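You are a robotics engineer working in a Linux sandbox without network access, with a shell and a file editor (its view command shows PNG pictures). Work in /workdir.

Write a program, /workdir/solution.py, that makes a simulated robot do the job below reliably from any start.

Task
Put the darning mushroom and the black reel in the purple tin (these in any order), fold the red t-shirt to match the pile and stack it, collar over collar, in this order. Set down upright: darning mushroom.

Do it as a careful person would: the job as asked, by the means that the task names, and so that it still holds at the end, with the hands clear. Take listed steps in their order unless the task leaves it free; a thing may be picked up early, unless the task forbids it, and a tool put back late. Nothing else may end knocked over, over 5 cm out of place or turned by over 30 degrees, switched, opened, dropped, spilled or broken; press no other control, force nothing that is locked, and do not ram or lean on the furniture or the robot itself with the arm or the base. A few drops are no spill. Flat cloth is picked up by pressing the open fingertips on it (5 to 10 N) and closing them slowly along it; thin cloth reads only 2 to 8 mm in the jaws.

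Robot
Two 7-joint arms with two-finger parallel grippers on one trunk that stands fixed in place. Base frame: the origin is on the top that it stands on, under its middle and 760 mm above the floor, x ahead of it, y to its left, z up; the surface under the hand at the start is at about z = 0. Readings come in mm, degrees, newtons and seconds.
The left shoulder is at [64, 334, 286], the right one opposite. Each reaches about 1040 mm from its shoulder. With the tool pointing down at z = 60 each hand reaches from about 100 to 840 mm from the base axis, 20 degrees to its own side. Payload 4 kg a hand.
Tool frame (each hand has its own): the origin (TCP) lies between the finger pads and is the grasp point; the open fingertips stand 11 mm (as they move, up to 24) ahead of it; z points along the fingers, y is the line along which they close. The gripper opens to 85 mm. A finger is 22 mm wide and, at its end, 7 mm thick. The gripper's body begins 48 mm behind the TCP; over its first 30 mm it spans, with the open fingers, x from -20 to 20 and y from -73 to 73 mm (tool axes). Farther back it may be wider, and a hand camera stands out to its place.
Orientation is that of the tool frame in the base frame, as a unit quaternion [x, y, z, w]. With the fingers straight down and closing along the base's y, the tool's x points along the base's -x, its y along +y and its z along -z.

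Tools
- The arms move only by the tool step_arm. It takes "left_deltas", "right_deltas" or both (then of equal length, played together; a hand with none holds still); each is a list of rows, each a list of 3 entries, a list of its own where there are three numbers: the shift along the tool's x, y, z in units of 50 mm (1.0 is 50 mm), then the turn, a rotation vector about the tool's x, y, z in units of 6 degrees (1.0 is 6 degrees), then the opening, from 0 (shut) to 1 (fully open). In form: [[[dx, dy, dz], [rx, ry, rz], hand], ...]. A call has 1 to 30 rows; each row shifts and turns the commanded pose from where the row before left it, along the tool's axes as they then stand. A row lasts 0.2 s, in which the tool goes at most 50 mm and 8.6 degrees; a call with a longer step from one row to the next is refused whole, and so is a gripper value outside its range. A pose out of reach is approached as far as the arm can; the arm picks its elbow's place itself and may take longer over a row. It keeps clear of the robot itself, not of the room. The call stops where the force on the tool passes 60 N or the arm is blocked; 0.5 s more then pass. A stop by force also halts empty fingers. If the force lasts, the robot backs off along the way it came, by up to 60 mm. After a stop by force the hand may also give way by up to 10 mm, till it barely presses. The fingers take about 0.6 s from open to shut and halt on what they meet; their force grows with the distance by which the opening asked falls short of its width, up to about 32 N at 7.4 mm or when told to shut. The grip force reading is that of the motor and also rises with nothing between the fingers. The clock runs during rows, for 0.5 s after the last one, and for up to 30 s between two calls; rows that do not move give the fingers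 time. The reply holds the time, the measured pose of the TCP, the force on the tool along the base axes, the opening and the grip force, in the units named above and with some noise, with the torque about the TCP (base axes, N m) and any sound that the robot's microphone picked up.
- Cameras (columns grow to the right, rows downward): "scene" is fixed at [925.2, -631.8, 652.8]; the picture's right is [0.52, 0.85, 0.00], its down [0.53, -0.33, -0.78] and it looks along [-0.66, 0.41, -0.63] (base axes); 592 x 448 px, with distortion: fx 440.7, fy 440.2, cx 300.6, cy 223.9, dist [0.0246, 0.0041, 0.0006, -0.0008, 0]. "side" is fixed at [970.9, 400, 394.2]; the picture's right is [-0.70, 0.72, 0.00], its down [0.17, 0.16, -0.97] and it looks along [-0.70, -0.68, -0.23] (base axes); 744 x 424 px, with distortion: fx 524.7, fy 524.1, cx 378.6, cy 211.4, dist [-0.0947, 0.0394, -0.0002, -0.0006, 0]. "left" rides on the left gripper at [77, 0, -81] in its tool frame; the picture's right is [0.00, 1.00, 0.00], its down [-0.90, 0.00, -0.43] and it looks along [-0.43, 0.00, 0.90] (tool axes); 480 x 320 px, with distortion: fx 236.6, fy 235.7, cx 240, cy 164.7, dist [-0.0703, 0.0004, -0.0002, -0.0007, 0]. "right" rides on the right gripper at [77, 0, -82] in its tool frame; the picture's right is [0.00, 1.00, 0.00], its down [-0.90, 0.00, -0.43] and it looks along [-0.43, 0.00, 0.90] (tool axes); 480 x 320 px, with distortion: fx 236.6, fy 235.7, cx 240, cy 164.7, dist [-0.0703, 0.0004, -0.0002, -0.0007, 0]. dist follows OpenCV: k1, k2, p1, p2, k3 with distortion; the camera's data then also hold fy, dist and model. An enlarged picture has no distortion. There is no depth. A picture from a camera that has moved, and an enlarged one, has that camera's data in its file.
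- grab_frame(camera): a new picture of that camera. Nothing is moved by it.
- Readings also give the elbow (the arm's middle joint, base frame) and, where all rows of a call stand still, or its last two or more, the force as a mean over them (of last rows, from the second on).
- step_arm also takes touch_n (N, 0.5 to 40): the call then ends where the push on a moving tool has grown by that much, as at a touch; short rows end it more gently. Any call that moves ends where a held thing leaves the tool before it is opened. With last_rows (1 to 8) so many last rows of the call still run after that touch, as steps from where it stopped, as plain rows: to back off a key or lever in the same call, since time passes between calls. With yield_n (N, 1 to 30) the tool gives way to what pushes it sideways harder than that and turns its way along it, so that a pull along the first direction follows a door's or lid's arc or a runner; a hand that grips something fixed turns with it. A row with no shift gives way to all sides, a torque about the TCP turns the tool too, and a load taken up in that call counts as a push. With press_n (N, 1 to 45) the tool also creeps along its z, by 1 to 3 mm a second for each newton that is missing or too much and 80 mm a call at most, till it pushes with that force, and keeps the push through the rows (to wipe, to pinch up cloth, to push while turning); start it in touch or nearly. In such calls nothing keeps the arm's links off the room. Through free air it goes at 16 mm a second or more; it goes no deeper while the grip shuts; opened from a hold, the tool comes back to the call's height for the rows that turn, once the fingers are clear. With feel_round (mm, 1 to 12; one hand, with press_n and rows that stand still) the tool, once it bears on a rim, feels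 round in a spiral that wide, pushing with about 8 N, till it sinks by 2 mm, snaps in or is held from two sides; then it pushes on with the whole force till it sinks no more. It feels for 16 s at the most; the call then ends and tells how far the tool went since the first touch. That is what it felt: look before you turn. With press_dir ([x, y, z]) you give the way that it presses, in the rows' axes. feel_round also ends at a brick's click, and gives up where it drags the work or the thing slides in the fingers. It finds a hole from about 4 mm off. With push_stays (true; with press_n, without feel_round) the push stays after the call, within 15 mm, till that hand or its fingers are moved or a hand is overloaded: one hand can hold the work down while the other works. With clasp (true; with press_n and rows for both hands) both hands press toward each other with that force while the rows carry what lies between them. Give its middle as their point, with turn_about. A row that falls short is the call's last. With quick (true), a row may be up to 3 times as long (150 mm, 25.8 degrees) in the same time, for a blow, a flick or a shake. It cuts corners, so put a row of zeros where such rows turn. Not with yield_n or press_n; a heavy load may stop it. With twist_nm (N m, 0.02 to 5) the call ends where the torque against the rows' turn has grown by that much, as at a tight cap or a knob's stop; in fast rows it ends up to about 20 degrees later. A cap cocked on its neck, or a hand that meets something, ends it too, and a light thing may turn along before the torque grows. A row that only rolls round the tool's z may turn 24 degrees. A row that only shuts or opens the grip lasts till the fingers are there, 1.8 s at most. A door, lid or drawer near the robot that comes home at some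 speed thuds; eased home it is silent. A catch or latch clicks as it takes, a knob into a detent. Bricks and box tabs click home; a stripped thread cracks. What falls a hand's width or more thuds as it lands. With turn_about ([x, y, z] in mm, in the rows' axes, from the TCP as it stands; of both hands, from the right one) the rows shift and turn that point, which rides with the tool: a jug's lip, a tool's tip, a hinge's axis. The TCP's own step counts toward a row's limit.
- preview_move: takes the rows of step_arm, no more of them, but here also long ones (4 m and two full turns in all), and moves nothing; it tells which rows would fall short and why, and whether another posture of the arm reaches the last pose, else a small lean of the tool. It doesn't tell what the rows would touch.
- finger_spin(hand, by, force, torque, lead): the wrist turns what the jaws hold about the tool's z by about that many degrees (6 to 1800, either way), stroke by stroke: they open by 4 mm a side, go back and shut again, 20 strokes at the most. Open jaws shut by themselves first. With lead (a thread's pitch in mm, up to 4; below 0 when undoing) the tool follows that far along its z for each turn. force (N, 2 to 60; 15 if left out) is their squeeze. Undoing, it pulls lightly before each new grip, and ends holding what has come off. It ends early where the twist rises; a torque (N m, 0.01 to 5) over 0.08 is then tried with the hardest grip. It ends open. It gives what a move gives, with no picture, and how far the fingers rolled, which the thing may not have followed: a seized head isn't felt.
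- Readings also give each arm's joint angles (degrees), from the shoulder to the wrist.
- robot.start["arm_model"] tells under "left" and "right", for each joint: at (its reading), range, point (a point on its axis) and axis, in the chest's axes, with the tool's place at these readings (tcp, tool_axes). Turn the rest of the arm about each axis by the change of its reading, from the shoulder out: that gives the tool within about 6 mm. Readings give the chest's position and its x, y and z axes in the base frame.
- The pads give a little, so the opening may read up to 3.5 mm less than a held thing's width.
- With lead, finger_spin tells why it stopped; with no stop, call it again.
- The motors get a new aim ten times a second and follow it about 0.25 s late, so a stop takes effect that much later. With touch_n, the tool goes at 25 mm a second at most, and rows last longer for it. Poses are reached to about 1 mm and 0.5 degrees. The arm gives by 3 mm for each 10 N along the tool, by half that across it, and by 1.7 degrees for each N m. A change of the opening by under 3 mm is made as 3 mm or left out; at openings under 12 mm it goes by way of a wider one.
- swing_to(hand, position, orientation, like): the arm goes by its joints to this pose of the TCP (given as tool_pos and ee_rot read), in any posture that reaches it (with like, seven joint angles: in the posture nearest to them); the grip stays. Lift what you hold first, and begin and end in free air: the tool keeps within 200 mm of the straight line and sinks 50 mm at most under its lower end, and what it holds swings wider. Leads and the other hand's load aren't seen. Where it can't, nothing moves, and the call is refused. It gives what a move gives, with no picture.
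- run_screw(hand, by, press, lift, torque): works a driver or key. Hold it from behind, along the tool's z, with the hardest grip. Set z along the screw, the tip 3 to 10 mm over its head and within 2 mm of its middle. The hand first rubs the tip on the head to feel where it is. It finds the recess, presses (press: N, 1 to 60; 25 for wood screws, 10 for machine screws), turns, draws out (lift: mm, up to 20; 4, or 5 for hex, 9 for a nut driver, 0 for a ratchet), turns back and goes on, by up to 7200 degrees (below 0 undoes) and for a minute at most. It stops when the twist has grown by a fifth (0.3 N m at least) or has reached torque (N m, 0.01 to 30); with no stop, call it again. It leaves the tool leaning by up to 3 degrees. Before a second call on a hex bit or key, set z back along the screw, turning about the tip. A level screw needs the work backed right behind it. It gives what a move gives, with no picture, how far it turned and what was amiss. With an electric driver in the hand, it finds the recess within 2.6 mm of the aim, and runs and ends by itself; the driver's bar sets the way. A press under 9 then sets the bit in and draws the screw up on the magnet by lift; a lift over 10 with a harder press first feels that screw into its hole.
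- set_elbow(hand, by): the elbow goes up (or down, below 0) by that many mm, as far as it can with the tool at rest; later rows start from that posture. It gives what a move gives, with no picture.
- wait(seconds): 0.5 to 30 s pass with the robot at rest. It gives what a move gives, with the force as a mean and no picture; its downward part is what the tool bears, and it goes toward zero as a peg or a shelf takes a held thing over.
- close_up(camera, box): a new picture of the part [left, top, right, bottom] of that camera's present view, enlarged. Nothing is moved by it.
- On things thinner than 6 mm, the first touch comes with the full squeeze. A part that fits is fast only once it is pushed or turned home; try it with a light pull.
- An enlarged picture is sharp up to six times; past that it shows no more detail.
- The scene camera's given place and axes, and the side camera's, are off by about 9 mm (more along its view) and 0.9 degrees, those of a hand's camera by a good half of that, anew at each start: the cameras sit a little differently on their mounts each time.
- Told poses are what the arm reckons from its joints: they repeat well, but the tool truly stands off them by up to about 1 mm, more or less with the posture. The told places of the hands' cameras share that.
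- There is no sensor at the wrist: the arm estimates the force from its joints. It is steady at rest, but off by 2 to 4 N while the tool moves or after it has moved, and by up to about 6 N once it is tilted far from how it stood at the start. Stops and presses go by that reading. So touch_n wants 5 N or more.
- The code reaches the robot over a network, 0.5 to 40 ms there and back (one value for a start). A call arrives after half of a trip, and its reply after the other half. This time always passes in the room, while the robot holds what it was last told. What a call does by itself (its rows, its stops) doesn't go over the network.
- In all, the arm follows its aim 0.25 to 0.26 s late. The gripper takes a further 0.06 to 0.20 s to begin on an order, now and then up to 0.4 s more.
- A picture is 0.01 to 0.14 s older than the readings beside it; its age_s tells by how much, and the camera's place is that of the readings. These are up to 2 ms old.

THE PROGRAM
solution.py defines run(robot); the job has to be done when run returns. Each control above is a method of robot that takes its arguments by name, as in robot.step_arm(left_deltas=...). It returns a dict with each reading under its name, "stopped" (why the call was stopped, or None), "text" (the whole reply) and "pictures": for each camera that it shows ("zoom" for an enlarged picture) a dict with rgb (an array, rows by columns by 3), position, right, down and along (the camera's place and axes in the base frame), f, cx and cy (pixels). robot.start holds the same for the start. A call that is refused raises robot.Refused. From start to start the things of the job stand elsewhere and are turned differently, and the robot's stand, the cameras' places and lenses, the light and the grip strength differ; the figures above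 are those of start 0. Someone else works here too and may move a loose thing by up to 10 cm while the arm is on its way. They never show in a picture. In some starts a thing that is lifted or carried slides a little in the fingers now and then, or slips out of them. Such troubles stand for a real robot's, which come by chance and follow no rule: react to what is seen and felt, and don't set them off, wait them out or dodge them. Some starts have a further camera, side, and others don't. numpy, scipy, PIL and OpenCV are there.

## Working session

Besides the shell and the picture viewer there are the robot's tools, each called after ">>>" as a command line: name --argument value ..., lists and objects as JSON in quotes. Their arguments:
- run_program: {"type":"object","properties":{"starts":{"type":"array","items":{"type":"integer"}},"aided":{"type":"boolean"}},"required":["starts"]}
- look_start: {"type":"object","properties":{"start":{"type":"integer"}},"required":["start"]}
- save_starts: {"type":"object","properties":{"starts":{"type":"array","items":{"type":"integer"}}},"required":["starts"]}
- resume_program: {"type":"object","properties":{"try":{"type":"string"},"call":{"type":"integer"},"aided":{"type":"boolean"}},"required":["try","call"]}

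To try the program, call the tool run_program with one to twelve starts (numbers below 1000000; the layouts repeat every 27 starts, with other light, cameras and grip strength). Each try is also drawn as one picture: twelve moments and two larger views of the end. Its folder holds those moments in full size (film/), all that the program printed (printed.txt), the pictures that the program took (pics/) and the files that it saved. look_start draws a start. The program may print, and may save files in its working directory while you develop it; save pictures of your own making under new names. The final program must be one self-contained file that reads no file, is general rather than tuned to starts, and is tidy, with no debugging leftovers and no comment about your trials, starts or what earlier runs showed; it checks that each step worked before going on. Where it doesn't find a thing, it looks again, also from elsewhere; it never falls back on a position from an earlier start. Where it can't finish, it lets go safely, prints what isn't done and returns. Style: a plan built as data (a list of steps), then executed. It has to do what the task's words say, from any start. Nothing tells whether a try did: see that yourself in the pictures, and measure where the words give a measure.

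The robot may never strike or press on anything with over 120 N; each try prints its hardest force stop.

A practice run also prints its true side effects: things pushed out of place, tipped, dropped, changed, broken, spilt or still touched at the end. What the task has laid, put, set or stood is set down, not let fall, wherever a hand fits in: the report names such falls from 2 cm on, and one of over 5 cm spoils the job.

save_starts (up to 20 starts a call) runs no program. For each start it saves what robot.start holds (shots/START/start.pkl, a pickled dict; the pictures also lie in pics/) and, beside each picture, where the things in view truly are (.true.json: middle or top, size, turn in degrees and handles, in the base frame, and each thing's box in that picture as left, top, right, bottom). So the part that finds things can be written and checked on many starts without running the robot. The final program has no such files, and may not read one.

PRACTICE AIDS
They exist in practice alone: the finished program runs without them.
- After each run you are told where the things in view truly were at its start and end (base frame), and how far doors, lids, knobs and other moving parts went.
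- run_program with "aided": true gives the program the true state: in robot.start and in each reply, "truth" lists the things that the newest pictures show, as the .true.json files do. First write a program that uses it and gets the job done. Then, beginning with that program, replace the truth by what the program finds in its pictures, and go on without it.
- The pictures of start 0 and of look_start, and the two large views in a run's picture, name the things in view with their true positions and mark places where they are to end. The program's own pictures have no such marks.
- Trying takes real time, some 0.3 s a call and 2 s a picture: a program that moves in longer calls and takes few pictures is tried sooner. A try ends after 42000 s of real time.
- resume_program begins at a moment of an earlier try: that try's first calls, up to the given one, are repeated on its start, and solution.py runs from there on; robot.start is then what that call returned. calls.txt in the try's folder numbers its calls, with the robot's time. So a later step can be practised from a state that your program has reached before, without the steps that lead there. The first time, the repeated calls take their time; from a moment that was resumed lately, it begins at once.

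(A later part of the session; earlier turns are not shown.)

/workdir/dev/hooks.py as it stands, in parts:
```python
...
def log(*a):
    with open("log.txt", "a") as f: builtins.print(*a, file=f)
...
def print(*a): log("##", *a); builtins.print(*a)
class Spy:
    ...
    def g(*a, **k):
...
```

```bash
cd /workdir; cat > dev/tl.py <<'E'
import sys,re
run=sys.argv[1]
for s in sys.argv[2:]:
    out=[]; cur=''; prev=''
    for l in open(f'/workdir/runs/{run}_start{s}/log.txt'):
        l=l.rstrip()
        if l.startswith('LOOK'):
            if cur: out.append(cur)
            m=re.match(r'LOOK p(\d+)\S* t=(\S+) wall=(\d+) spread (\S+)',l); cur=f'p{m[1]} t{float(m[2]):.0f} s{m[4]}'
        elif l.startswith('FIT'):
            m=re.match(r'FIT (\[.*?\]) (\S+) (\S+) (\[.*\]) flat (\w+) foldcost (.*)',l); cur+=f" fit{m[3]} a{m[2]} {''.join(n[0]+('+' if k>0 else '-') for n,k in eval(m[4]))} {'FLAT' if m[5]=='True' else ''}"
        elif l.startswith('FACE'): cur+=' f'+l.split()[2]
        elif l.startswith('TRY'): cur+=' '+l[4:7]
        elif l.startswith('STEP'): out.append(cur); cur=''; out.append(l)
        elif l.startswith('CHOSE'):
            m=re.match(r'CHOSE cost (\S+) span (\d+)',l); cur+=f' c{m[1]}/{m[2]}'+''.join(h[0] for h in('left','right') if h in l) if m else ' None'
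        elif l.startswith('STRETCH'): cur+=' >'+l.split()[-1]
        elif l.startswith('##'): cur+=' ##'+l.split(': ')[-1][-24:]
        elif l.startswith('  . pinch') and ' n5 ' in l: cur+=' g'+','.join(re.findall(r' g(\S+)',l))
        elif l.startswith('  . carry'): cur+=' h'+','.join(re.findall(r' g(\S+)',l))
        elif l.startswith('  !') and 'meet' in l: cur+=' !'
    out.append(cur); print('==',s); print('\n'.join(o for o in out if o))
E
python3 dev/tl.py 011 0 11 12 3
```

```text
== 0
p019 t73 s0.21 unt None dra c3.9/0r g2.0 h2.0 h2.0
p025 t94 s0.44 unt c0.0/460lr g3.2,2.0 >460 h2.9,2.0 h2.9,2.0
p036 t120 s0.64 fit0.54 a154 h+c+c-  f-1 rel c9.4/454lr g3.2,2.9 >454 h3.2,2.9
p050 t148 s0.78 fit0.48 a14 h+h-c+c-  f1 rel c6.7/288lr g2.3,2.0 >288 h2.0,2.0 h1.6,2.0
p064 t184 s1.02 fit0.4 a30 h+h-c+c-  f1 rel c6.7/288lr g1.6,2.0 >288 h1.6,2.0 h1.6,2.0
p078 t218 s1.00 fit0.56 a17 h+h-  f1 rel c6.7/288lr g2.9,2.9 >288 h2.3,2.3 h2.3,2.3
p092 t250 s1.02 fit0.37 a21 h+h-c- FLAT f1
STEP fold_side 1
p097 t256 s1.02 None c2.1/0l c0.0/0r g3.2 h3.2 g2.3 h2.3
p108 t284 s0.87 None c1.7/0r g1.6 h1.6
p116 t303 s0.79
STEP fold_side -1
p118 t305 s0.79 None c0.0/0r c0.0/0r g2.9 h2.9 g2.3 h2.3
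p129 t332 s0.58 None c0.0/0r g6.4 h3.6
p136 t348 s0.56
STEP fold_hem
p137 t350 s0.55 c1.1/0lr g0.0,3.2 ##th is not in the fingers
STEP fold_hem
p142 t367 s0.55 c1.1/0lr ##is not where it was seen ##em; stack it on the pile
== 11
 ## not to be seen standing ## not to be seen standing ## not to be seen standing ## not to be seen standing
p168 t130 s0.19 unt None dra c5.1/0r g3.0 h2.7 h2.7
p174 t152 s0.34 unt c1.7/460lr g3.4,2.3 >460 h3.4,2.3
p184 t176 s0.78 fit0.53 a-177 h+h-c+  f-1 rel c7.6/288lr g4.2,2.3 >288 h4.2,2.3
p198 t201 s0.95 fit0.41 a3 h+h- FLAT f1
STEP fold_side 1
p203 t207 s0.95 c0.6/0lr g2.3,2.3 h2.3,2.3
p214 t225 s0.72
STEP fold_side -1
p216 t228 s0.72 c4.4/0lr g2.7,1.9 h2.7,1.9
p226 t245 s0.51
STEP fold_hem
p227 t246 s0.50 c7.1/0lr g4.9,2.7 h3.4,2.7
STEP stack
p239 t272 s0.26 c1.4/0lr g6.8,7.2 h4.2,7.2
p250 t295 s0.31 ##he black reel in the tin
== 12
p019 t72 s0.21 unt None dra c4.1/0r g2.0 h2.0 h2.0
p025 t92 s0.40 unt c-0.1/460lr g2.0,2.0 >458 h2.0,2.0 h2.0,2.0
p037 t120 s0.61 fit0.53 a157 h+c+c-  f-1 rel c11.4/454lr g2.8,3.2 >454 h1.5,3.2 h1.5,2.8
p051 t152 s0.73 fit0.51 a15 h+h-c+c-  f1 rel c7.4/288lr g2.5,2.8 >288 h2.5,2.8 h2.5,2.8
p063 t182 s1.00 fit0.35 a26 h+h-c+c-  f1 rel c8.1/288lr g6.5,4.0 >288 h3.2,4.0 h3.2,4.0
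p076 t213 s0.95 fit0.38 a23 h+h-c+ FLAT f1
STEP fold_side 1
p079 t216 s0.95 None c1.9/0r c0.0/0r g2.0 h2.0 g2.0 h2.0
p090 t244 s0.70
STEP fold_side -1
p091 t247 s0.70 None c0.0/0r c0.2/0r g2.8 h2.8 g2.8 h2.8
p103 t276 s0.53
STEP fold_hem
p104 t277 s0.52 c2.6/0lr g0.0,3.2 ##th is not in the fingers
STEP fold_hem
p109 t294 s0.51 c3.0/0lr g2.0,3.5 h2.0,3.5
STEP stack
p121 t317 s0.28 c1.6/0lr g8.5,8.0 h7.5,7.5
p131 t338 s0.30 #### all steps are done
== 3
 ##is not where it was seen
p025 t75 s0.23 unt None dra c5.5/0r g1.9 h1.9 h1.9
p032 t100 s0.55 unt c2.1/460lr g2.3,1.9 >456 h2.3,1.9
p045 t129 s0.64 fit0.6 a153 h+c+c-  f1 rel c18.8/454lr g2.3,1.9 >454 h2.3,1.5
p056 t154 s0.85 fit0.52 a-146 h+h-c+c-  f1 rel c15.0/309lr g2.3,1.5 >309 h1.9,1.5 h1.9,1.5
p070 t187 s1.04 fit0.52 a-38 h+h-c+  f1 rel c7.0/288lr g2.3,2.3 >288 h2.3,2.3 h2.3,2.3
p081 t215 s1.05 fit0.57 a32 h+h-c-  f1 rel c6.6/288lr g2.3,1.9 >288 h2.3,1.9 h2.3,1.9
p095 t250 s1.03 fit0.61 a30 h+h-  f1 rel c6.8/288lr g2.3,2.3 >288 h2.3,2.3 h2.3,2.3
p109 t281 s1.04 fit0.69 a30 h+h-  unt c4.2/460lr g1.5,2.3 >460 h1.5,2.3 h1.5,2.3
p119 t308 s0.77 fit0.6 a75 h+h-c+  f1 rel c16.6/309lr g1.9,2.3 >311 h1.9,2.3 h1.9,2.3
p132 t335 s1.09 fit0.52 a136 h+h-c+c-  f-1 rel c10.9/454lr g2.3,1.9 >456 h2.3,1.9 h2.3,1.9
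p146 t364 s0.72 fit0.7 a13 h+c+c-  unt c4.5/290lr g1.9,0.0 ##th is not in the fingers
p153 t390 s0.71 fit0.67 a14 h+h-c+c-  unt None dra c2.9/0r g2.3 h2.3 h2.3
p159 t412 s0.44 unt c2.1/460lr g2.3,1.5 >466 h2.3,1.5
p172 t440 s0.46 unt c2.2/460lr g2.3,1.9 >460 h2.3,1.9 h2.3,1.9
p182 t468 s0.70 fit0.58 a6 h+h-c+c-  f1 rel c6.9/288lr g2.3,1.1 >288 h2.3,1.1 h2.3,0.8 ##th is not in the fingers
p193 t506 s0.98 fit0.44 a26 h+h-c+c- FLAT f1
STEP fold_side 1
p198 t512 s0.98 None c2.2/0r c0.0/0r g1.9 h1.9 ##is not where it was seen
STEP fold_side 1
p210 t538 s0.84 None c0.0/0r g4.9 h4.9
p217 t557 s0.75
STEP fold_side -1
p219 t559 s0.75 None c0.0/0r c0.5/0r g3.0 h3.0 ##is not where it was seen
STEP fold_side -1
p229 t585 s0.64 None c0.2/0r g3.0 h3.0
p236 t604 s0.50
STEP fold_hem
p237 t605 s0.50 c2.2/0lr g1.9,3.4 h1.9,3.4
STEP stack
p249 t627 s0.28 c1.4/0lr g4.9,3.4 h4.2,3.4
```

```bash
cd /workdir; cat dev/see.py dev/mont.py dev/S.py
```

```text
"""see.py MMPERPX COLS glob...: top-down pictures in the desk frame, with notes and truth."""
import sys,pickle,glob,os,numpy as np,cv2
from PIL import Image
from common import proj
HALF=np.array([(0,155),(260,155),(243,191),(305,245),(365,162),(408,57),(394,28),(388,0)],float); POLY=np.r_[HALF,HALF[-2::-1]*[1,-1]]
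def one(f,s,box=(-20,620,-460,420)):
    p=pickle.load(open(f,'rb')); d=os.path.dirname(f); i=int(d.split('start')[1])%27
    a,o=(0,[0,0]) if i in(1,2,5,6,7,10,16,21,22,23) else (0,[0,-200]) if i==11 else (np.pi/4,[353,-495])
    R=np.array([[np.cos(a),-np.sin(a)],[np.sin(a),np.cos(a)]]); x0,x1,y0,y1=box
    Y,X=np.meshgrid(np.arange(y0,y1,s),np.arange(x0,x1,s)); G=np.stack([X,Y],-1)@R.T+o
    uv,z=proj(p,np.dstack([G,X*0+float(os.environ.get('Z',5))]).reshape(-1,3)); u0=proj({**p,'dist':None},np.dstack([G,X*0+5]).reshape(-1,3))[0]; uv[(z<10)|(np.abs(u0).max(1)>900)]=-9
    im=cv2.remap(p['rgb'],uv.reshape(X.shape+(2,)).astype('f4'),None,cv2.INTER_LINEAR); im=(255*(im/255.)**.72).astype('u1')
    px=lambda q:np.rint((((np.asarray(q,float)[...,:2]-o)@R)-[x0,y0])/s)[...,::-1].astype(np.int32)
    if os.path.exists(f[:-4]+'.note') and not os.environ.get('BARE'):
        n=pickle.load(open(f[:-4]+'.note','rb'))
        if 'frame' in n: O,A=n['frame']; cv2.polylines(im,[px(O+POLY@np.array([A,[-A[1],A[0]]]))],True,(0,255,255),1)
        if 'spot' in n: cv2.line(im,px(n['spot']),px(n['spot']-40*n['inward']),(0,255,0),1)
    if 'desk' in f and os.path.exists(d+'/desk.note'):
        for q in pickle.load(open(d+'/desk.note','rb'))['places']: cv2.circle(im,px(q),1,(0,255,0),-1)
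    for t in p.get('truth') or []:
        if t['name']=='red t-shirt' and 'own_corners' in t:
            for k,c in enumerate(t['own_corners']+[t['neck']]):
                q=px(c); cv2.circle(im,q,1,(0,255,0),-1); cv2.putText(im,'0123N'[k],(q[0]+3,q[1]),0,.4,(0,255,255),1)
    cv2.putText(im,d.split('start')[1]+' '+os.path.basename(f)[1:-4],(3,12),0,.42,(255,255,0),1); return im
def sheet(ims,cols):
    while len(ims)%cols: ims.append(ims[0]*0)
    Image.fromarray(np.vstack([np.hstack(ims[i:i+cols]) for i in range(0,len(ims),cols)])).save('/workdir/view/a.png')
if __name__=='__main__':
    box=eval(os.environ.get('BOX','(-20,620,-460,420)'))
    sheet([one(f,float(sys.argv[1]),box) for g in sys.argv[3:] for f in sorted(glob.glob(g))],int(sys.argv[2]))
import sys,pickle,glob,numpy as np,cv2
from PIL import Image
def mont(files,out,h=330,cols=4,gamma=.75):
    ims=[]
    for f in files:
        im=pickle.load(open(f,'rb'))['rgb'] if f.endswith('pkl') else np.array(Image.open(f).convert('RGB'))
        im=(255*(im/255.)**gamma).astype('u1'); w=int(h*1.5)
        k=min(h/im.shape[0],w/im.shape[1]); im=cv2.resize(im,None,fx=k,fy=k,interpolation=cv2.INTER_AREA)
        o=np.zeros((h,w,3),'u1'); o[:im.shape[0],:im.shape[1]]=im[:h,:w]
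        p=f.split('/'); cv2.putText(o,[x for x in p if 'start' in x][0].split('start')[1]+' '+p[-1][:-4],(3,14),0,.5,(255,255,0),1); ims.append(o)
    while len(ims)%cols: ims.append(ims[0]*0)
    Image.fromarray(np.vstack([np.hstack(ims[i:i+cols]) for i in range(0,len(ims),cols)])).save(out)
if __name__=='__main__':
    mont([f for g in sys.argv[3:] for f in sorted(glob.glob(g))],'/workdir/view/a.png',int(sys.argv[1]),int(sys.argv[2]))
import sys,glob,types,pickle,os,numpy as np,cv2
from PIL import Image
S=types.ModuleType('sol'); sys.modules['sol']=S; exec(compile(''.join(open(f).read() for f in sorted(glob.glob('/workdir/src/*.py'))),'sol','exec'),S.__dict__)
_pl={}; WB=True
def view(f):
    p=pickle.load(open(f,'rb')); cam=f[:-4].split('_')[-1].lstrip('z'); st=int(f.split('start')[1].split('/')[0]); gp=f'/workdir/shots/{st}/start.pkl'
    v=S.View(p,S.white_gains(pickle.load(open(gp,'rb'))['pictures'][cam]['rgb']) if os.path.exists(gp) and WB else 1.); v.T={}; v.p=p; v.name=f.split('start')[1].replace('.pkl','')
    for t in p.get('truth') or []:
        if 'centre' in t: v.T[t['name']]=t
    cam=f[:-4].split('_')[-1]; cam=cam[1:] if cam[0]=='z' else cam; v.cam=cam; v.zoom=f[:-4].split('_')[-1][0]=='z'
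    if 'pose' in p:
        i=int(f.split('start')[1].split('/')[0])%27
        if i not in _pl: _pl[i]=S.Planner(pickle.load(open(f'/workdir/shots/{i}/start.pkl','rb')))
        for h,pose in p['pose'].items():
            first=len(S.HAND_BALLS)*(h==cam); v.hide_balls(_pl[i].balls(h,pose)[first:],S.RADII[first:])
            if h==cam: v.hide_fingers(pose)
    return v
def show(ims,cols,gamma=.75):
    ims=list(ims)
    while len(ims)%cols: ims.append(ims[0]*0)
    im=np.vstack([np.hstack(ims[i:i+cols]) for i in range(0,len(ims),cols)]).clip(0,255); Image.fromarray((255*(im/255.)**gamma).astype('u1')).save('/workdir/view/a.png')
def label(im,t,y=12): im=np.ascontiguousarray(im); cv2.putText(im,t,(2,y),0,.38,(255,255,0),1); return im
```

```bash
cd /workdir; R=runs/011_start; BOX="(-20,620,-460,200)" python3 dev/see.py 1.8 5 ${R}0/p0{19,25,36,50,64,78,92}_look*.pkl ${R}0/p{108,116,129,136,142}_look*.pkl ${R}11/p{174,184,198,214,226,239}_look*.pkl  ${R}12/p{063,076}_look*.pkl
```

```text
(no output)
```

View /workdir/view/a.png

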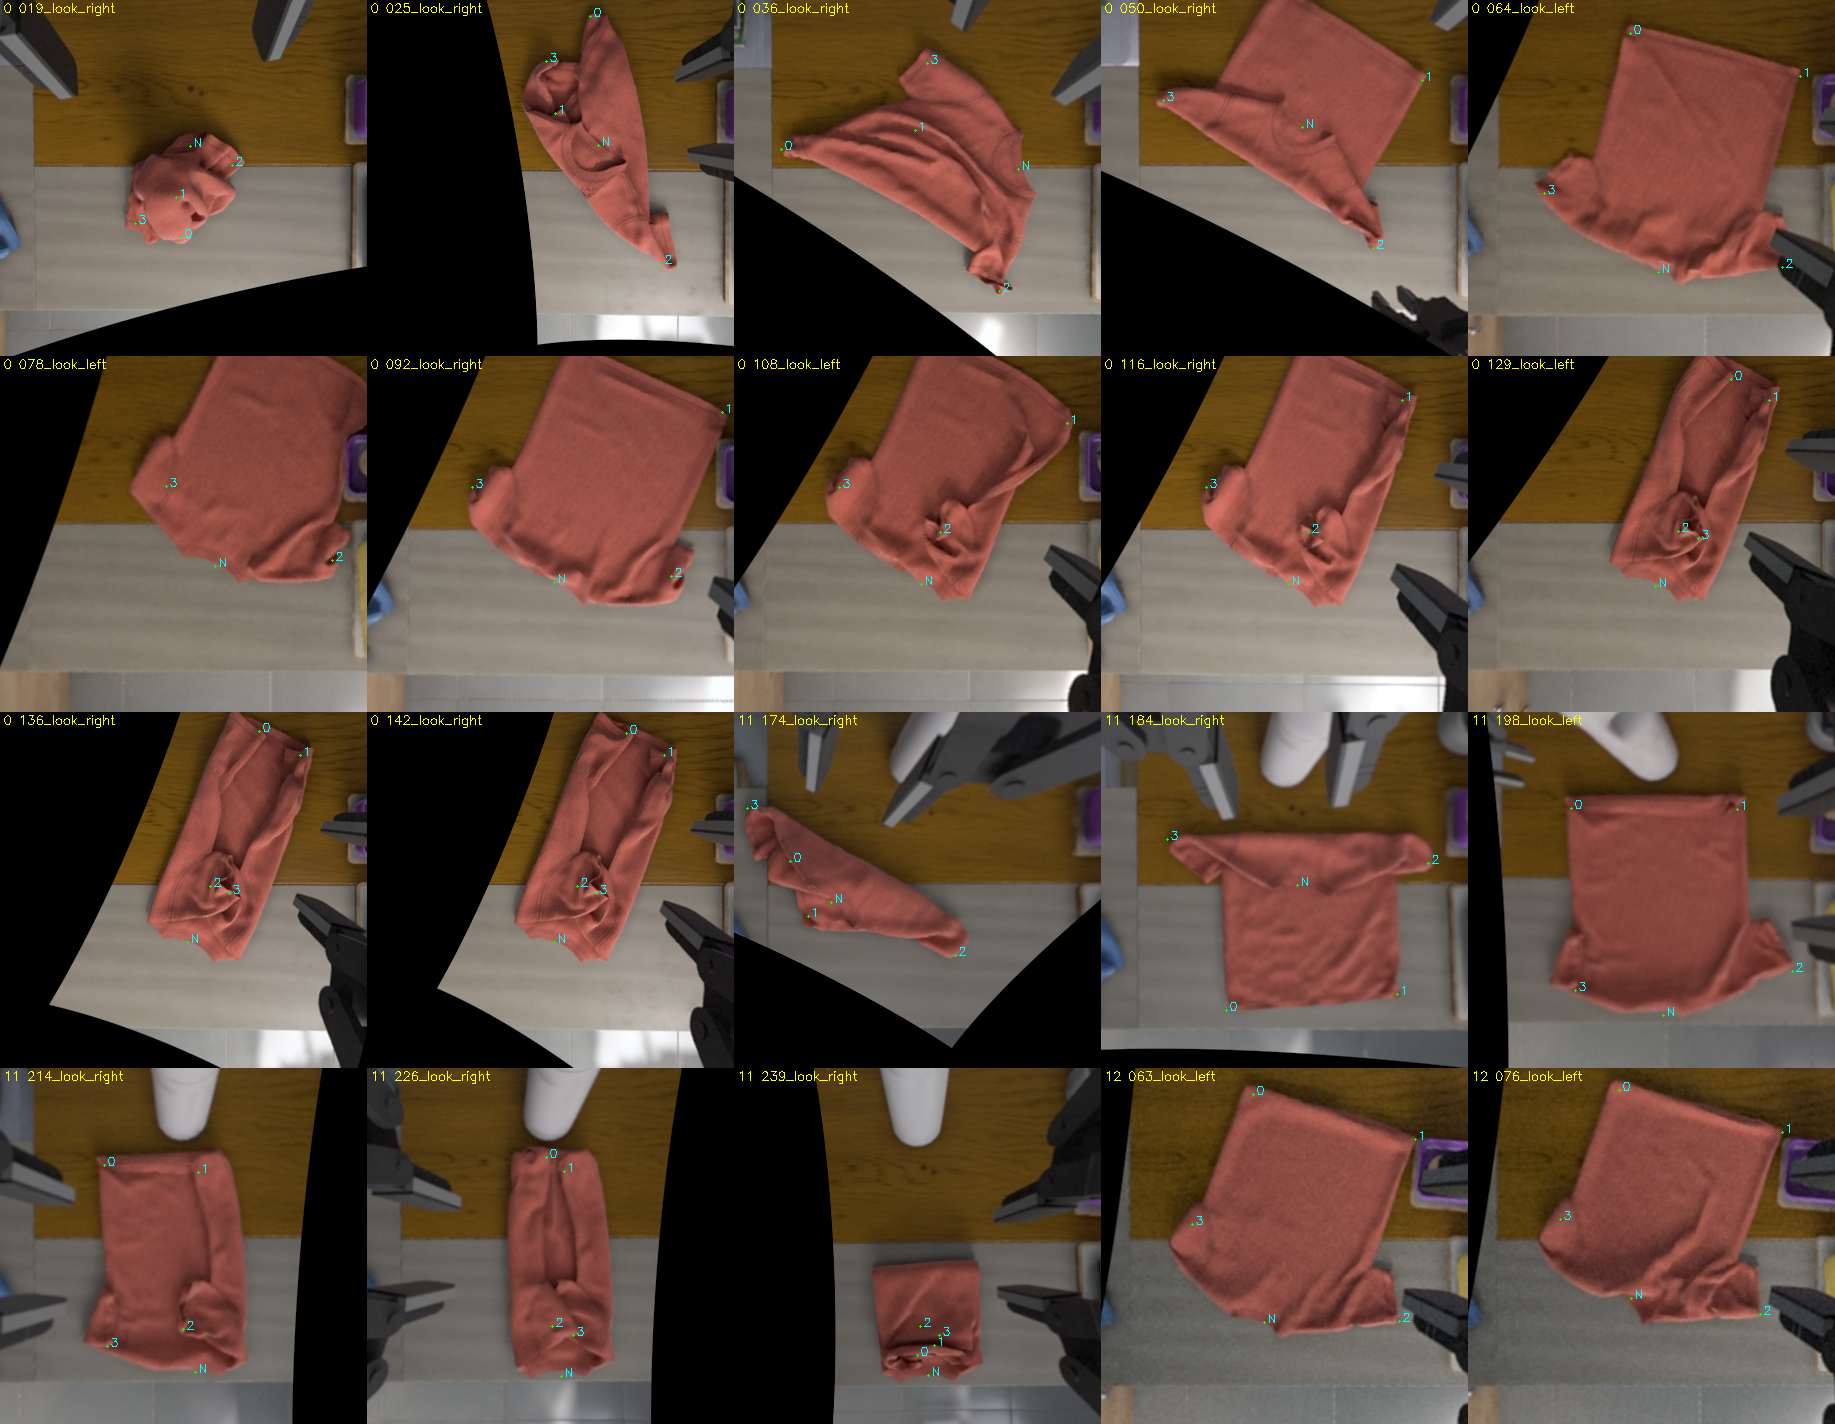

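```bash
cd /workdir; python3 dev/tl.py 011 1 2 4 5 6 7 8 9 | sed 's/##nd did not reach its pose/#REACH/g; s/##th is not in the fingers/#EMPTY/g; s/##is not where it was seen/#MOVED/g' | cut -c1-130
```

```text
== 1
p019 t74 s0.22 unt None dra c4.5/0r g1.9 h1.9 h1.9
p026 t98 s0.50 unt c1.1/460lr g1.6,1.9 >465 h1.6,1.9
p039 t125 s0.64 fit0.62 a-140 h-c+c-  f1 rel c8.5/454lr g3.6,2.4 >454 h3.1,2.4 ! ##d did not reach its pose
p048 t159 s0.36 unt None dra c4.7/0r g2.4 h2.4 h2.4
p054 t182 s0.48 unt c-0.5/460lr g1.9,2.4 >462 h1.6,2.4
p064 t203 s0.68 fit0.69 a0 h+h-c+c-  unt c-0.9/460lr g0.8,2.4 #EMPTY
p070 t222 s0.68 fit0.7 a3 c+c-  unt None dra c-0.5/0r g2.4 h2.4 h2.4
p077 t246 s0.52 unt c-1.0/460lr g0.0,2.4 #EMPTY
p082 t261 s0.52 unt None dra c2.3/0r g1.9 h1.9 h1.6
p089 t287 s0.52 unt c-1.9/460lr g1.9,1.9 >482 h1.9,1.9
p102 t314 s0.75 fit0.51 a-141 h-c+c-  f1 rel c9.0/309lr ! ##d did not reach its pose ! ! !
p109 t336 s0.75 fit0.51 a-141 h-c+c-  f1 rel c9.1/309lr g1.9,1.9 >309 h1.9,1.6 h1.9,1.6
p123 t370 s1.01 fit0.33 a117 h+h-c+  f-1 rel c6.9/288lr g1.6,2.9 >288 h1.6,2.9 h1.6,2.9
p137 t400 s1.02 fit0.54 a31 h+h-c-  f1 rel c7.5/288lr g2.4,2.4 >288 h2.4,2.4 h2.4,2.4
p151 t431 s1.06 fit0.74 a34 h+h-c-  unt None dra c3.9/0r g1.6 h1.6 h1.6
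p158 t456 s0.42 unt c-1.1/460lr #MOVED
p162 t464 s0.43 unt None dra c0.7/0r #MOVED ##em; stack it on the pile
== 2
 #MOVED
p025 t78 s0.23 unt None dra c3.9/0l g2.0 h2.0 h2.0 ! ! ! !
p034 t110 s0.09 unt None dra c0.6/0l ! ##d did not reach its pose ! ! ! ! !
p040 t115 s0.09 unt None dra c0.2/0l ! ##d did not reach its pose ! ! ! ! !
p046 t120 s0.09 unt None dra c0.6/0l ! ##d did not reach its pose ! ! ! ! !
p052 t126 s0.09 unt None dra c0.2/0l ! ##d did not reach its pose ! ! ! ! !
p058 t131 s0.09 unt None dra c0.6/0l ! ##d did not reach its pose ! ! ! ! !
p064 t136 s0.09 unt None dra c0.5/0l ! ##d did not reach its pose ! ##em; stack it on the pile
== 4
p019 t75 s0.21 unt None dra c3.9/0r g1.5 h1.5 h1.5
p025 t98 s0.50 unt c1.2/460lr g3.3,0.0 #EMPTY
p030 t116 s0.50 unt None dra c4.6/0r g2.9 h2.4 h2.4
p037 t138 s0.41 unt c2.7/460lr g2.4,2.9 >460 h2.4,2.9
p047 t166 s0.51 unt c3.6/290lr g2.4,2.0 >285 h2.4,2.0 h2.4,2.0
p058 t195 s0.97 fit0.45 a-168 h+h-c+  f1 rel c18.2/288lr g2.9,3.3 >288 h2.9,3.3
p072 t224 s0.93 fit0.43 a19 h+h-c- FLAT f-1 rel c19.2/288lr g4.0,4.0 >288 h4.0,3.5
p083 t250 s0.90 fit0.46 a-138 h+h-c-  f1 rel c11.3/309lr g4.4,3.3 >281 h3.5,2.9 h3.5,2.9
p097 t288 s0.86 fit0.56 a-46 h-c+  f1 rel None unt c7.0/460lr g2.4,2.4 >460 h2.0,2.4 h2.0,2.4
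p111 t319 s0.84 fit0.41 a10 h+h-c+c-  f1 rel c7.7/288lr g2.9,2.0 >288 h2.4,2.0 h2.4,2.0
p125 t353 s1.00 fit0.37 a32 h+h-c-  f1 rel c4.8/288lr g3.3,3.3 >288 h3.3,3.3 h2.9,2.9
p139 t386 s1.01 fit0.45 a33 h+h-  f1 rel c4.8/288lr g2.9,2.4 >288 h2.9,2.0 h2.9,2.0
p153 t418 s1.02 fit0.5 a30 h+h-  f1 rel c4.8/288lr g2.4,2.4 >288 h2.4,2.4 h2.4,2.4
p167 t452 s1.01 fit0.47 a30 h+h-  f1 rel c6.3/288lr g4.4,2.4 >288 h4.4,2.4 h4.0,2.4
p181 t485 s1.01 fit0.45 a34 h+h-  f1 rel c4.8/288lr g3.3,3.3 >288 h3.3,3.3 h3.3,3.3
p195 t520 s1.01 fit0.46 a28 h+h-  f1 rel c6.3/288lr g4.0,2.4 >288 h3.5,2.4 h3.5,2.4
p209 t555 s1.01 fit0.48 a34 h+h-  f1 rel c4.8/288lr g3.3,2.4 >288 h3.3,2.4 h3.3,2.4
p223 t587 s1.00 fit0.43 a31 h+h- FLAT f1
STEP fold_side 1
p228 t593 s1.01 c2.8/0lr g3.3,2.4 h3.3,2.4
p238 t610 s0.82 None c0.0/0r
== 5
p021 t78 s0.21 unt None dra c5.4/0r g2.4 h2.0 h2.0
p027 t98 s0.49 unt c1.7/460lr g2.4,2.4 >460 h2.4,2.4
p037 t122 s0.68 fit0.5 a156 h+c+c-  f1 rel c7.7/309lr g2.0,2.4 >309 h2.0,2.4 h2.0,2.4
p051 t155 s0.84 fit0.56 a30 h+c+c-  f1 rel c9.6/454lr g2.4,2.7 >449 h2.0,2.7 ! ##d did not reach its pose !
p060 t184 s0.36 unt None dra c4.0/0r g2.4 h2.4 h2.4
p067 t211 s0.51 unt c1.1/460lr g2.4,2.0 >460 h2.4,2.0
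p077 t232 s0.68 fit0.71 a159 h+c+c-  unt c-1.3/460lr g1.7,2.0 >462 h1.7,2.0
p090 t258 s0.69 fit0.66 a2 c+c-  unt c-2.0/460lr g2.0,0.0 #EMPTY
p098 t280 s0.68 fit0.67 a0 c+c-  unt None dra c1.3/0r g2.0 h1.7 h1.7
p105 t306 s0.37 unt c-0.6/460lr g0.0,2.0 #EMPTY
p110 t322 s0.37 unt None dra c1.6/0r g2.4 h2.4 h2.4
p116 t343 s0.42 unt c-0.0/460lr g2.0,2.7 >460 h2.0,2.4
p128 t371 s0.76 fit0.68 a11 h+h-c+c-  unt c1.5/460lr g2.4,2.0 >467 h2.4,1.7
p138 t392 s0.63 fit0.66 a141 h+c+c-  unt c-0.1/460lr g1.7,2.0 >460 h1.7,2.0
p148 t414 s0.66 fit0.65 a14 h+h-c+c-  unt None dra c1.8/0r g2.0 h2.0 h2.0
p155 t440 s0.46 unt c1.1/460lr g1.7,2.4 >460 h1.7,2.4
p168 t465 s0.73 fit0.67 a3 c+c-  unt c-2.0/460lr g2.0,2.4 >460 h2.0,2.4
p181 t498 s0.65 fit0.59 a-131 h-c+c-  f1 rel c8.1/454lr g3.1,2.4 >454 h3.1,2.4 ! ##d did not reach its pose
p190 t532 s0.35 unt None dra c4.4/0r g2.4 h2.4 h2.4
p197 t560 s0.45 unt c0.7/460lr g3.1,0.3 #EMPTY
p204 t583 s0.45 unt None dra c3.4/0r g2.0 h2.0 h2.0
== 6
 ! ##d did not reach its pose ! ##d did not reach its pose ! ! ##d did not reach its pose ! ! ##d did not reach its pose ! ! ##d d
p038 t92 s0.18 unt None dra c5.0/0r g2.9 h2.4 h2.4
p044 t113 s0.44 unt c1.0/460lr g2.4,2.4 >460 h2.4,2.4 h2.4,2.4
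p054 t139 s0.44 unt c1.9/460lr g2.9,1.9 >460 h2.9,1.9
p066 t165 s0.77 fit0.52 a4 h+h-c+c-  f-1 rel c8.4/309lr g3.1,0.0 #EMPTY
p074 t185 s0.77 fit0.52 a4 h+h-c-  f-1 rel c9.7/309lr g2.9,3.1 >309 h2.4,2.9 ! ##d did not reach its pose ! ! !
p083 t210 s0.22 unt None dra c4.8/0r ! ##d did not reach its pose !
p086 t211 s0.23 unt None dra c4.8/0r ! ##d did not reach its pose ! ! ! !
p092 t216 s0.19 unt None dra c1.2/0r ! ##d did not reach its pose ! ! ! !
p098 t220 s0.14 unt None dra c0.3/0r ! ##d did not reach its pose ##em; stack it on the pile
== 7
p020 t75 s0.23 unt None dra c5.3/0r g2.3 h1.9 h1.9
p027 t98 s0.50 unt c0.9/460lr g1.9,2.3 >468 h1.5,2.3
p037 t119 s0.65 fit0.55 a-133 h-c+c-  f1 rel c8.6/454lr #MOVED
p044 t135 s0.69 fit0.55 a-132 h-c+c-  f1 rel c8.5/454lr #MOVED
p052 t151 s0.69 fit0.55 a-133 h-c+c-  f1 rel c8.6/454lr #MOVED
p059 t166 s0.69 fit0.56 a-133 h-c+c-  f1 rel c8.6/454lr #MOVED
p066 t181 s0.69 fit0.55 a-133 h-c+c-  f1 rel c8.6/454lr #MOVED
p073 t196 s0.69 fit0.55 a-132 h-c+c-  f1 rel c8.6/454lr #MOVED ##em; stack it on the pile
== 8
p019 t75 s0.21 unt None dra c4.8/0r g3.1 h2.9 h2.9
p025 t97 s0.39 unt c2.8/460lr g2.3,2.3 >460 h2.3,2.3
p037 t122 s0.79 fit0.69 a3 c+c-  unt c1.6/460lr g3.6,3.1 >460 h3.1,2.9 h3.1,2.9
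p047 t151 s0.63 fit0.55 a-145 h-c-  f-1 rel c14.4/309lr g2.1,3.1 >309 h2.1,2.9 h2.1,2.9
p058 t180 s0.75 fit0.5 a124 h-c+c-  f-1 rel c9.3/454lr g2.1,2.1 >454 h2.1,2.1 h2.1,2.1
p071 t208 s0.72 fit0.68 a12 h+h-c+c-  unt c3.0/290lr g2.9,2.9 >286 h2.9,2.9 h2.3,2.9
p083 t238 s0.85 fit0.46 a95 h+c+c-  f1 rel c10.4/454lr ! ##d did not reach its pose
p088 t248 s0.90 fit0.4 a94 h+c+c-  f1 rel c10.5/454lr ! ##d did not reach its pose
p094 t261 s0.85 fit0.46 a95 h+c+c-  f1 rel c10.2/454lr g3.1,2.9 >454 h3.1,2.3 h3.1,2.3
p108 t292 s0.97 fit0.59 a6 h+h-c+c-  f1 rel c9.9/454lr g3.1,2.9 >454 h3.1,2.9 h3.1,2.9
p122 t323 s0.92 fit0.61 a0 h+h-c+c-  f1 rel c10.3/454lr g3.1,3.1 >454 h3.1,3.1
p136 t354 s0.90 fit0.57 a9 h+h-c+c-  f1 rel c6.7/288lr g2.3,2.3 >288 h2.3,2.3 h2.3,2.3
p150 t386 s0.99 fit0.33 a26 h+h-c+  f1 rel c5.2/288lr g2.3,2.3 >288 h2.1,2.3 h2.1,2.3
p164 t421 s1.05 fit0.7 a26 h+h-  unt None dra c6.4/0r g0.0 #EMPTY
p171 t439 s1.04 fit0.66 a27 h+h-  unt None dra c6.8/0r g3.9 h3.6 h3.6
p177 t465 s0.42 unt None dra c4.7/0r g2.9 h2.3 h2.3
p184 t489 s0.48 unt c2.2/460lr g3.1,2.9 >460 h3.1,2.9
p196 t518 s0.77 fit0.49 a139 h+c+c-  f1 rel c16.6/454lr g2.9,2.3 >454 h2.3,2.3 h2.3,2.3
p207 t546 s0.83 fit0.7 a-138 h+c+c-  unt c4.5/460lr g2.3,3.1 >462 h2.3,2.9 h2.3,2.9
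p220 t579 s0.74 fit0.54 a142 h+c+c-  f1 rel c16.6/454lr g2.3,2.9 >454 h2.3,2.9 h2.3,2.9
p231 t606 s0.83 fit0.68 a-139 h+h-c+c-  unt c4.8/460lr g2.3,2.9 >476 h2.3,2.3 h2.3,2.3
== 9
p019 t74 s0.22 unt None dra c4.7/0r g4.0 h4.0 h4.0
p025 t96 s0.44 unt None dra c4.9/0r g3.2 h3.2 h3.2
p032 t119 s0.51 unt c3.0/460lr g2.0,2.0 >460 h2.0,2.0
p045 t148 s0.98 fit0.67 a11 h-c+c-  unt c1.2/460lr g2.0,2.4 >493 h2.0,2.4 h2.0,2.4
p055 t172 s0.71 fit0.62 a156 h+c+c-  f-1 rel c8.9/454lr g1.6,1.6 >450 h1.6,1.6 h1.6,1.6
p069 t201 s0.75 fit0.71 a11 h+h-c-  unt c0.3/460lr #MOVED
p076 t216 s0.76 fit0.71 a11 h+h-c-  unt None dra c3.7/0r g1.6 h1.6 h1.2
p083 t243 s0.50 unt c0.1/460lr g2.0,2.4 >460 h2.0,2.4
p096 t272 s0.91 fit0.63 a1 h+h-c+c-  unt c4.2/460lr g2.0,0.0 #EMPTY
p104 t294 s0.92 fit0.58 a1 h+h-c+c-  f-1 rel c16.9/454lr g42.0,39.6 g1.6,2.8 >454 h1.6,2.4
p116 t325 s0.79 fit0.65 a-152 h+h-c+c-  unt c1.2/460lr #MOVED
p121 t335 s0.80 fit0.67 a-152 h+h-c+c-  unt None dra c3.3/0r g0.0 #EMPTY
p125 t353 s0.80 fit0.65 a-154 h+h-c+c-  unt None dra c4.3/0r g3.2 h2.8 h2.8
p132 t377 s0.48 unt c1.8/460lr g1.2,0.0 #EMPTY
p137 t393 s0.48 unt None dra c3.5/0r g3.6 h3.6 h3.6
p143 t419 s0.48 unt c2.0/460lr g0.0,2.0 #EMPTY ##em; stack it on the pile
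```

```bash
cd /workdir; R=runs/011_start; BOX="(-100,620,-500,220)" python3 dev/see.py 2.4 6 ${R}1/p{026,039,048,054,064,077,089,102,123,137,151}_look*.pkl ${R}2/p034_look*.pkl ${R}4/p{025,037,047,058,072,083,097,111,125,139,153,223}_look*.pkl  ${R}5/p{027,037,051,077,090,105,116,128,138,148,168,181}_look*.pkl
```

```text
(no output)
```

View /workdir/view/a.png

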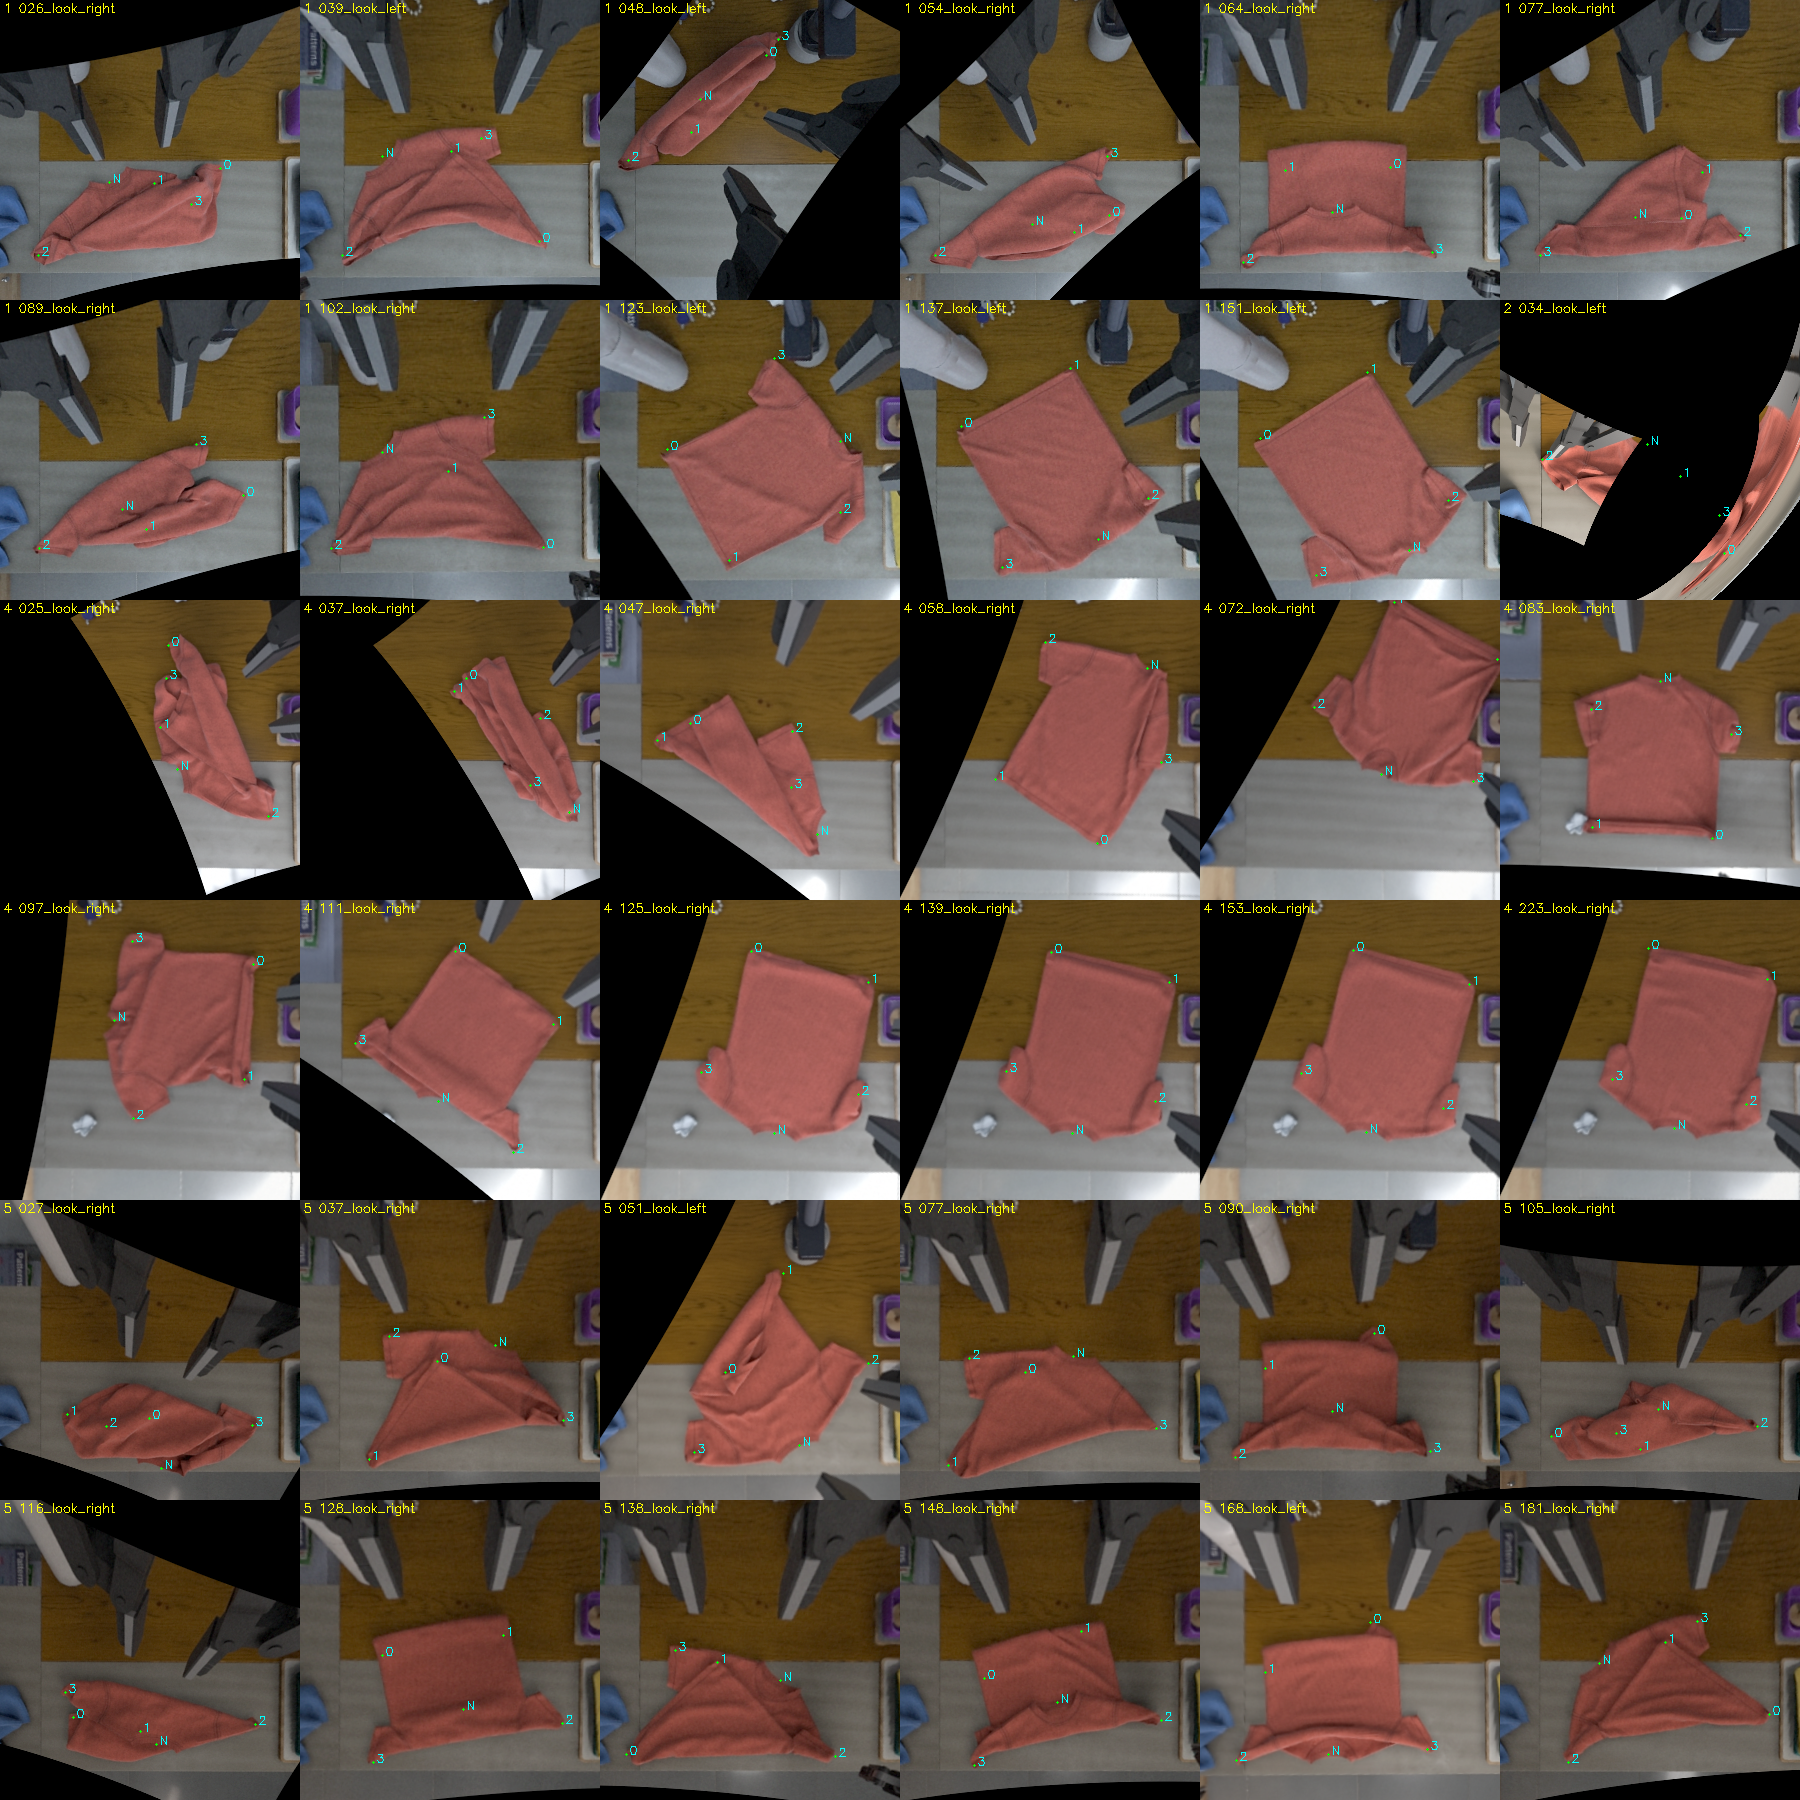

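```bash
cd /workdir; R=runs/011_start; ls ${R}11 | grep -E "p2[2-5]" | tr '\n' ' '; python3 dev/mont.py 300 4 ${R}11/p23{2,3,4}_*.pkl ${R}11/p24[3-7]_*.pkl ${R}11/p25[01]_*.pkl ${R}12/p1{21,27,28,31,32}_*.pkl  ${R}3/p{237,249,255,256,257}_*.pkl
```

```text
p220_pinch_right.pkl p221_letgo_scene.pkl p222_letgo_left.pkl p223_letgo_right.pkl p224_letgo_left.pkl p225_letgo_right.pkl p226_look_right.note p226_look_right.pkl p227_look_right.note p227_look_right.pkl p228_pinch_left.note p228_pinch_left.pkl p229_pinch_right.note p229_pinch_right.pkl p230_pinch_left.pkl p231_pinch_right.pkl p232_letgo_scene.pkl p233_letgo_left.pkl p234_letgo_right.pkl p235_letgo_left.pkl p236_letgo_right.pkl p237_pile_left.pkl p238_pile_zleft.pkl p239_look_right.note p239_look_right.pkl p240_pinch_left.note p240_pinch_left.pkl p241_pinch_right.note p241_pinch_right.pkl p242_pinch_left.pkl p243_pinch_right.pkl p244_letgo_scene.pkl p245_letgo_left.pkl p246_letgo_right.pkl p247_letgo_left.pkl p248_letgo_right.pkl p249_look_left.pkl p250_look_left.note p250_look_left.pkl p251_end_scene.pkl p252_end_side.pkl 
```

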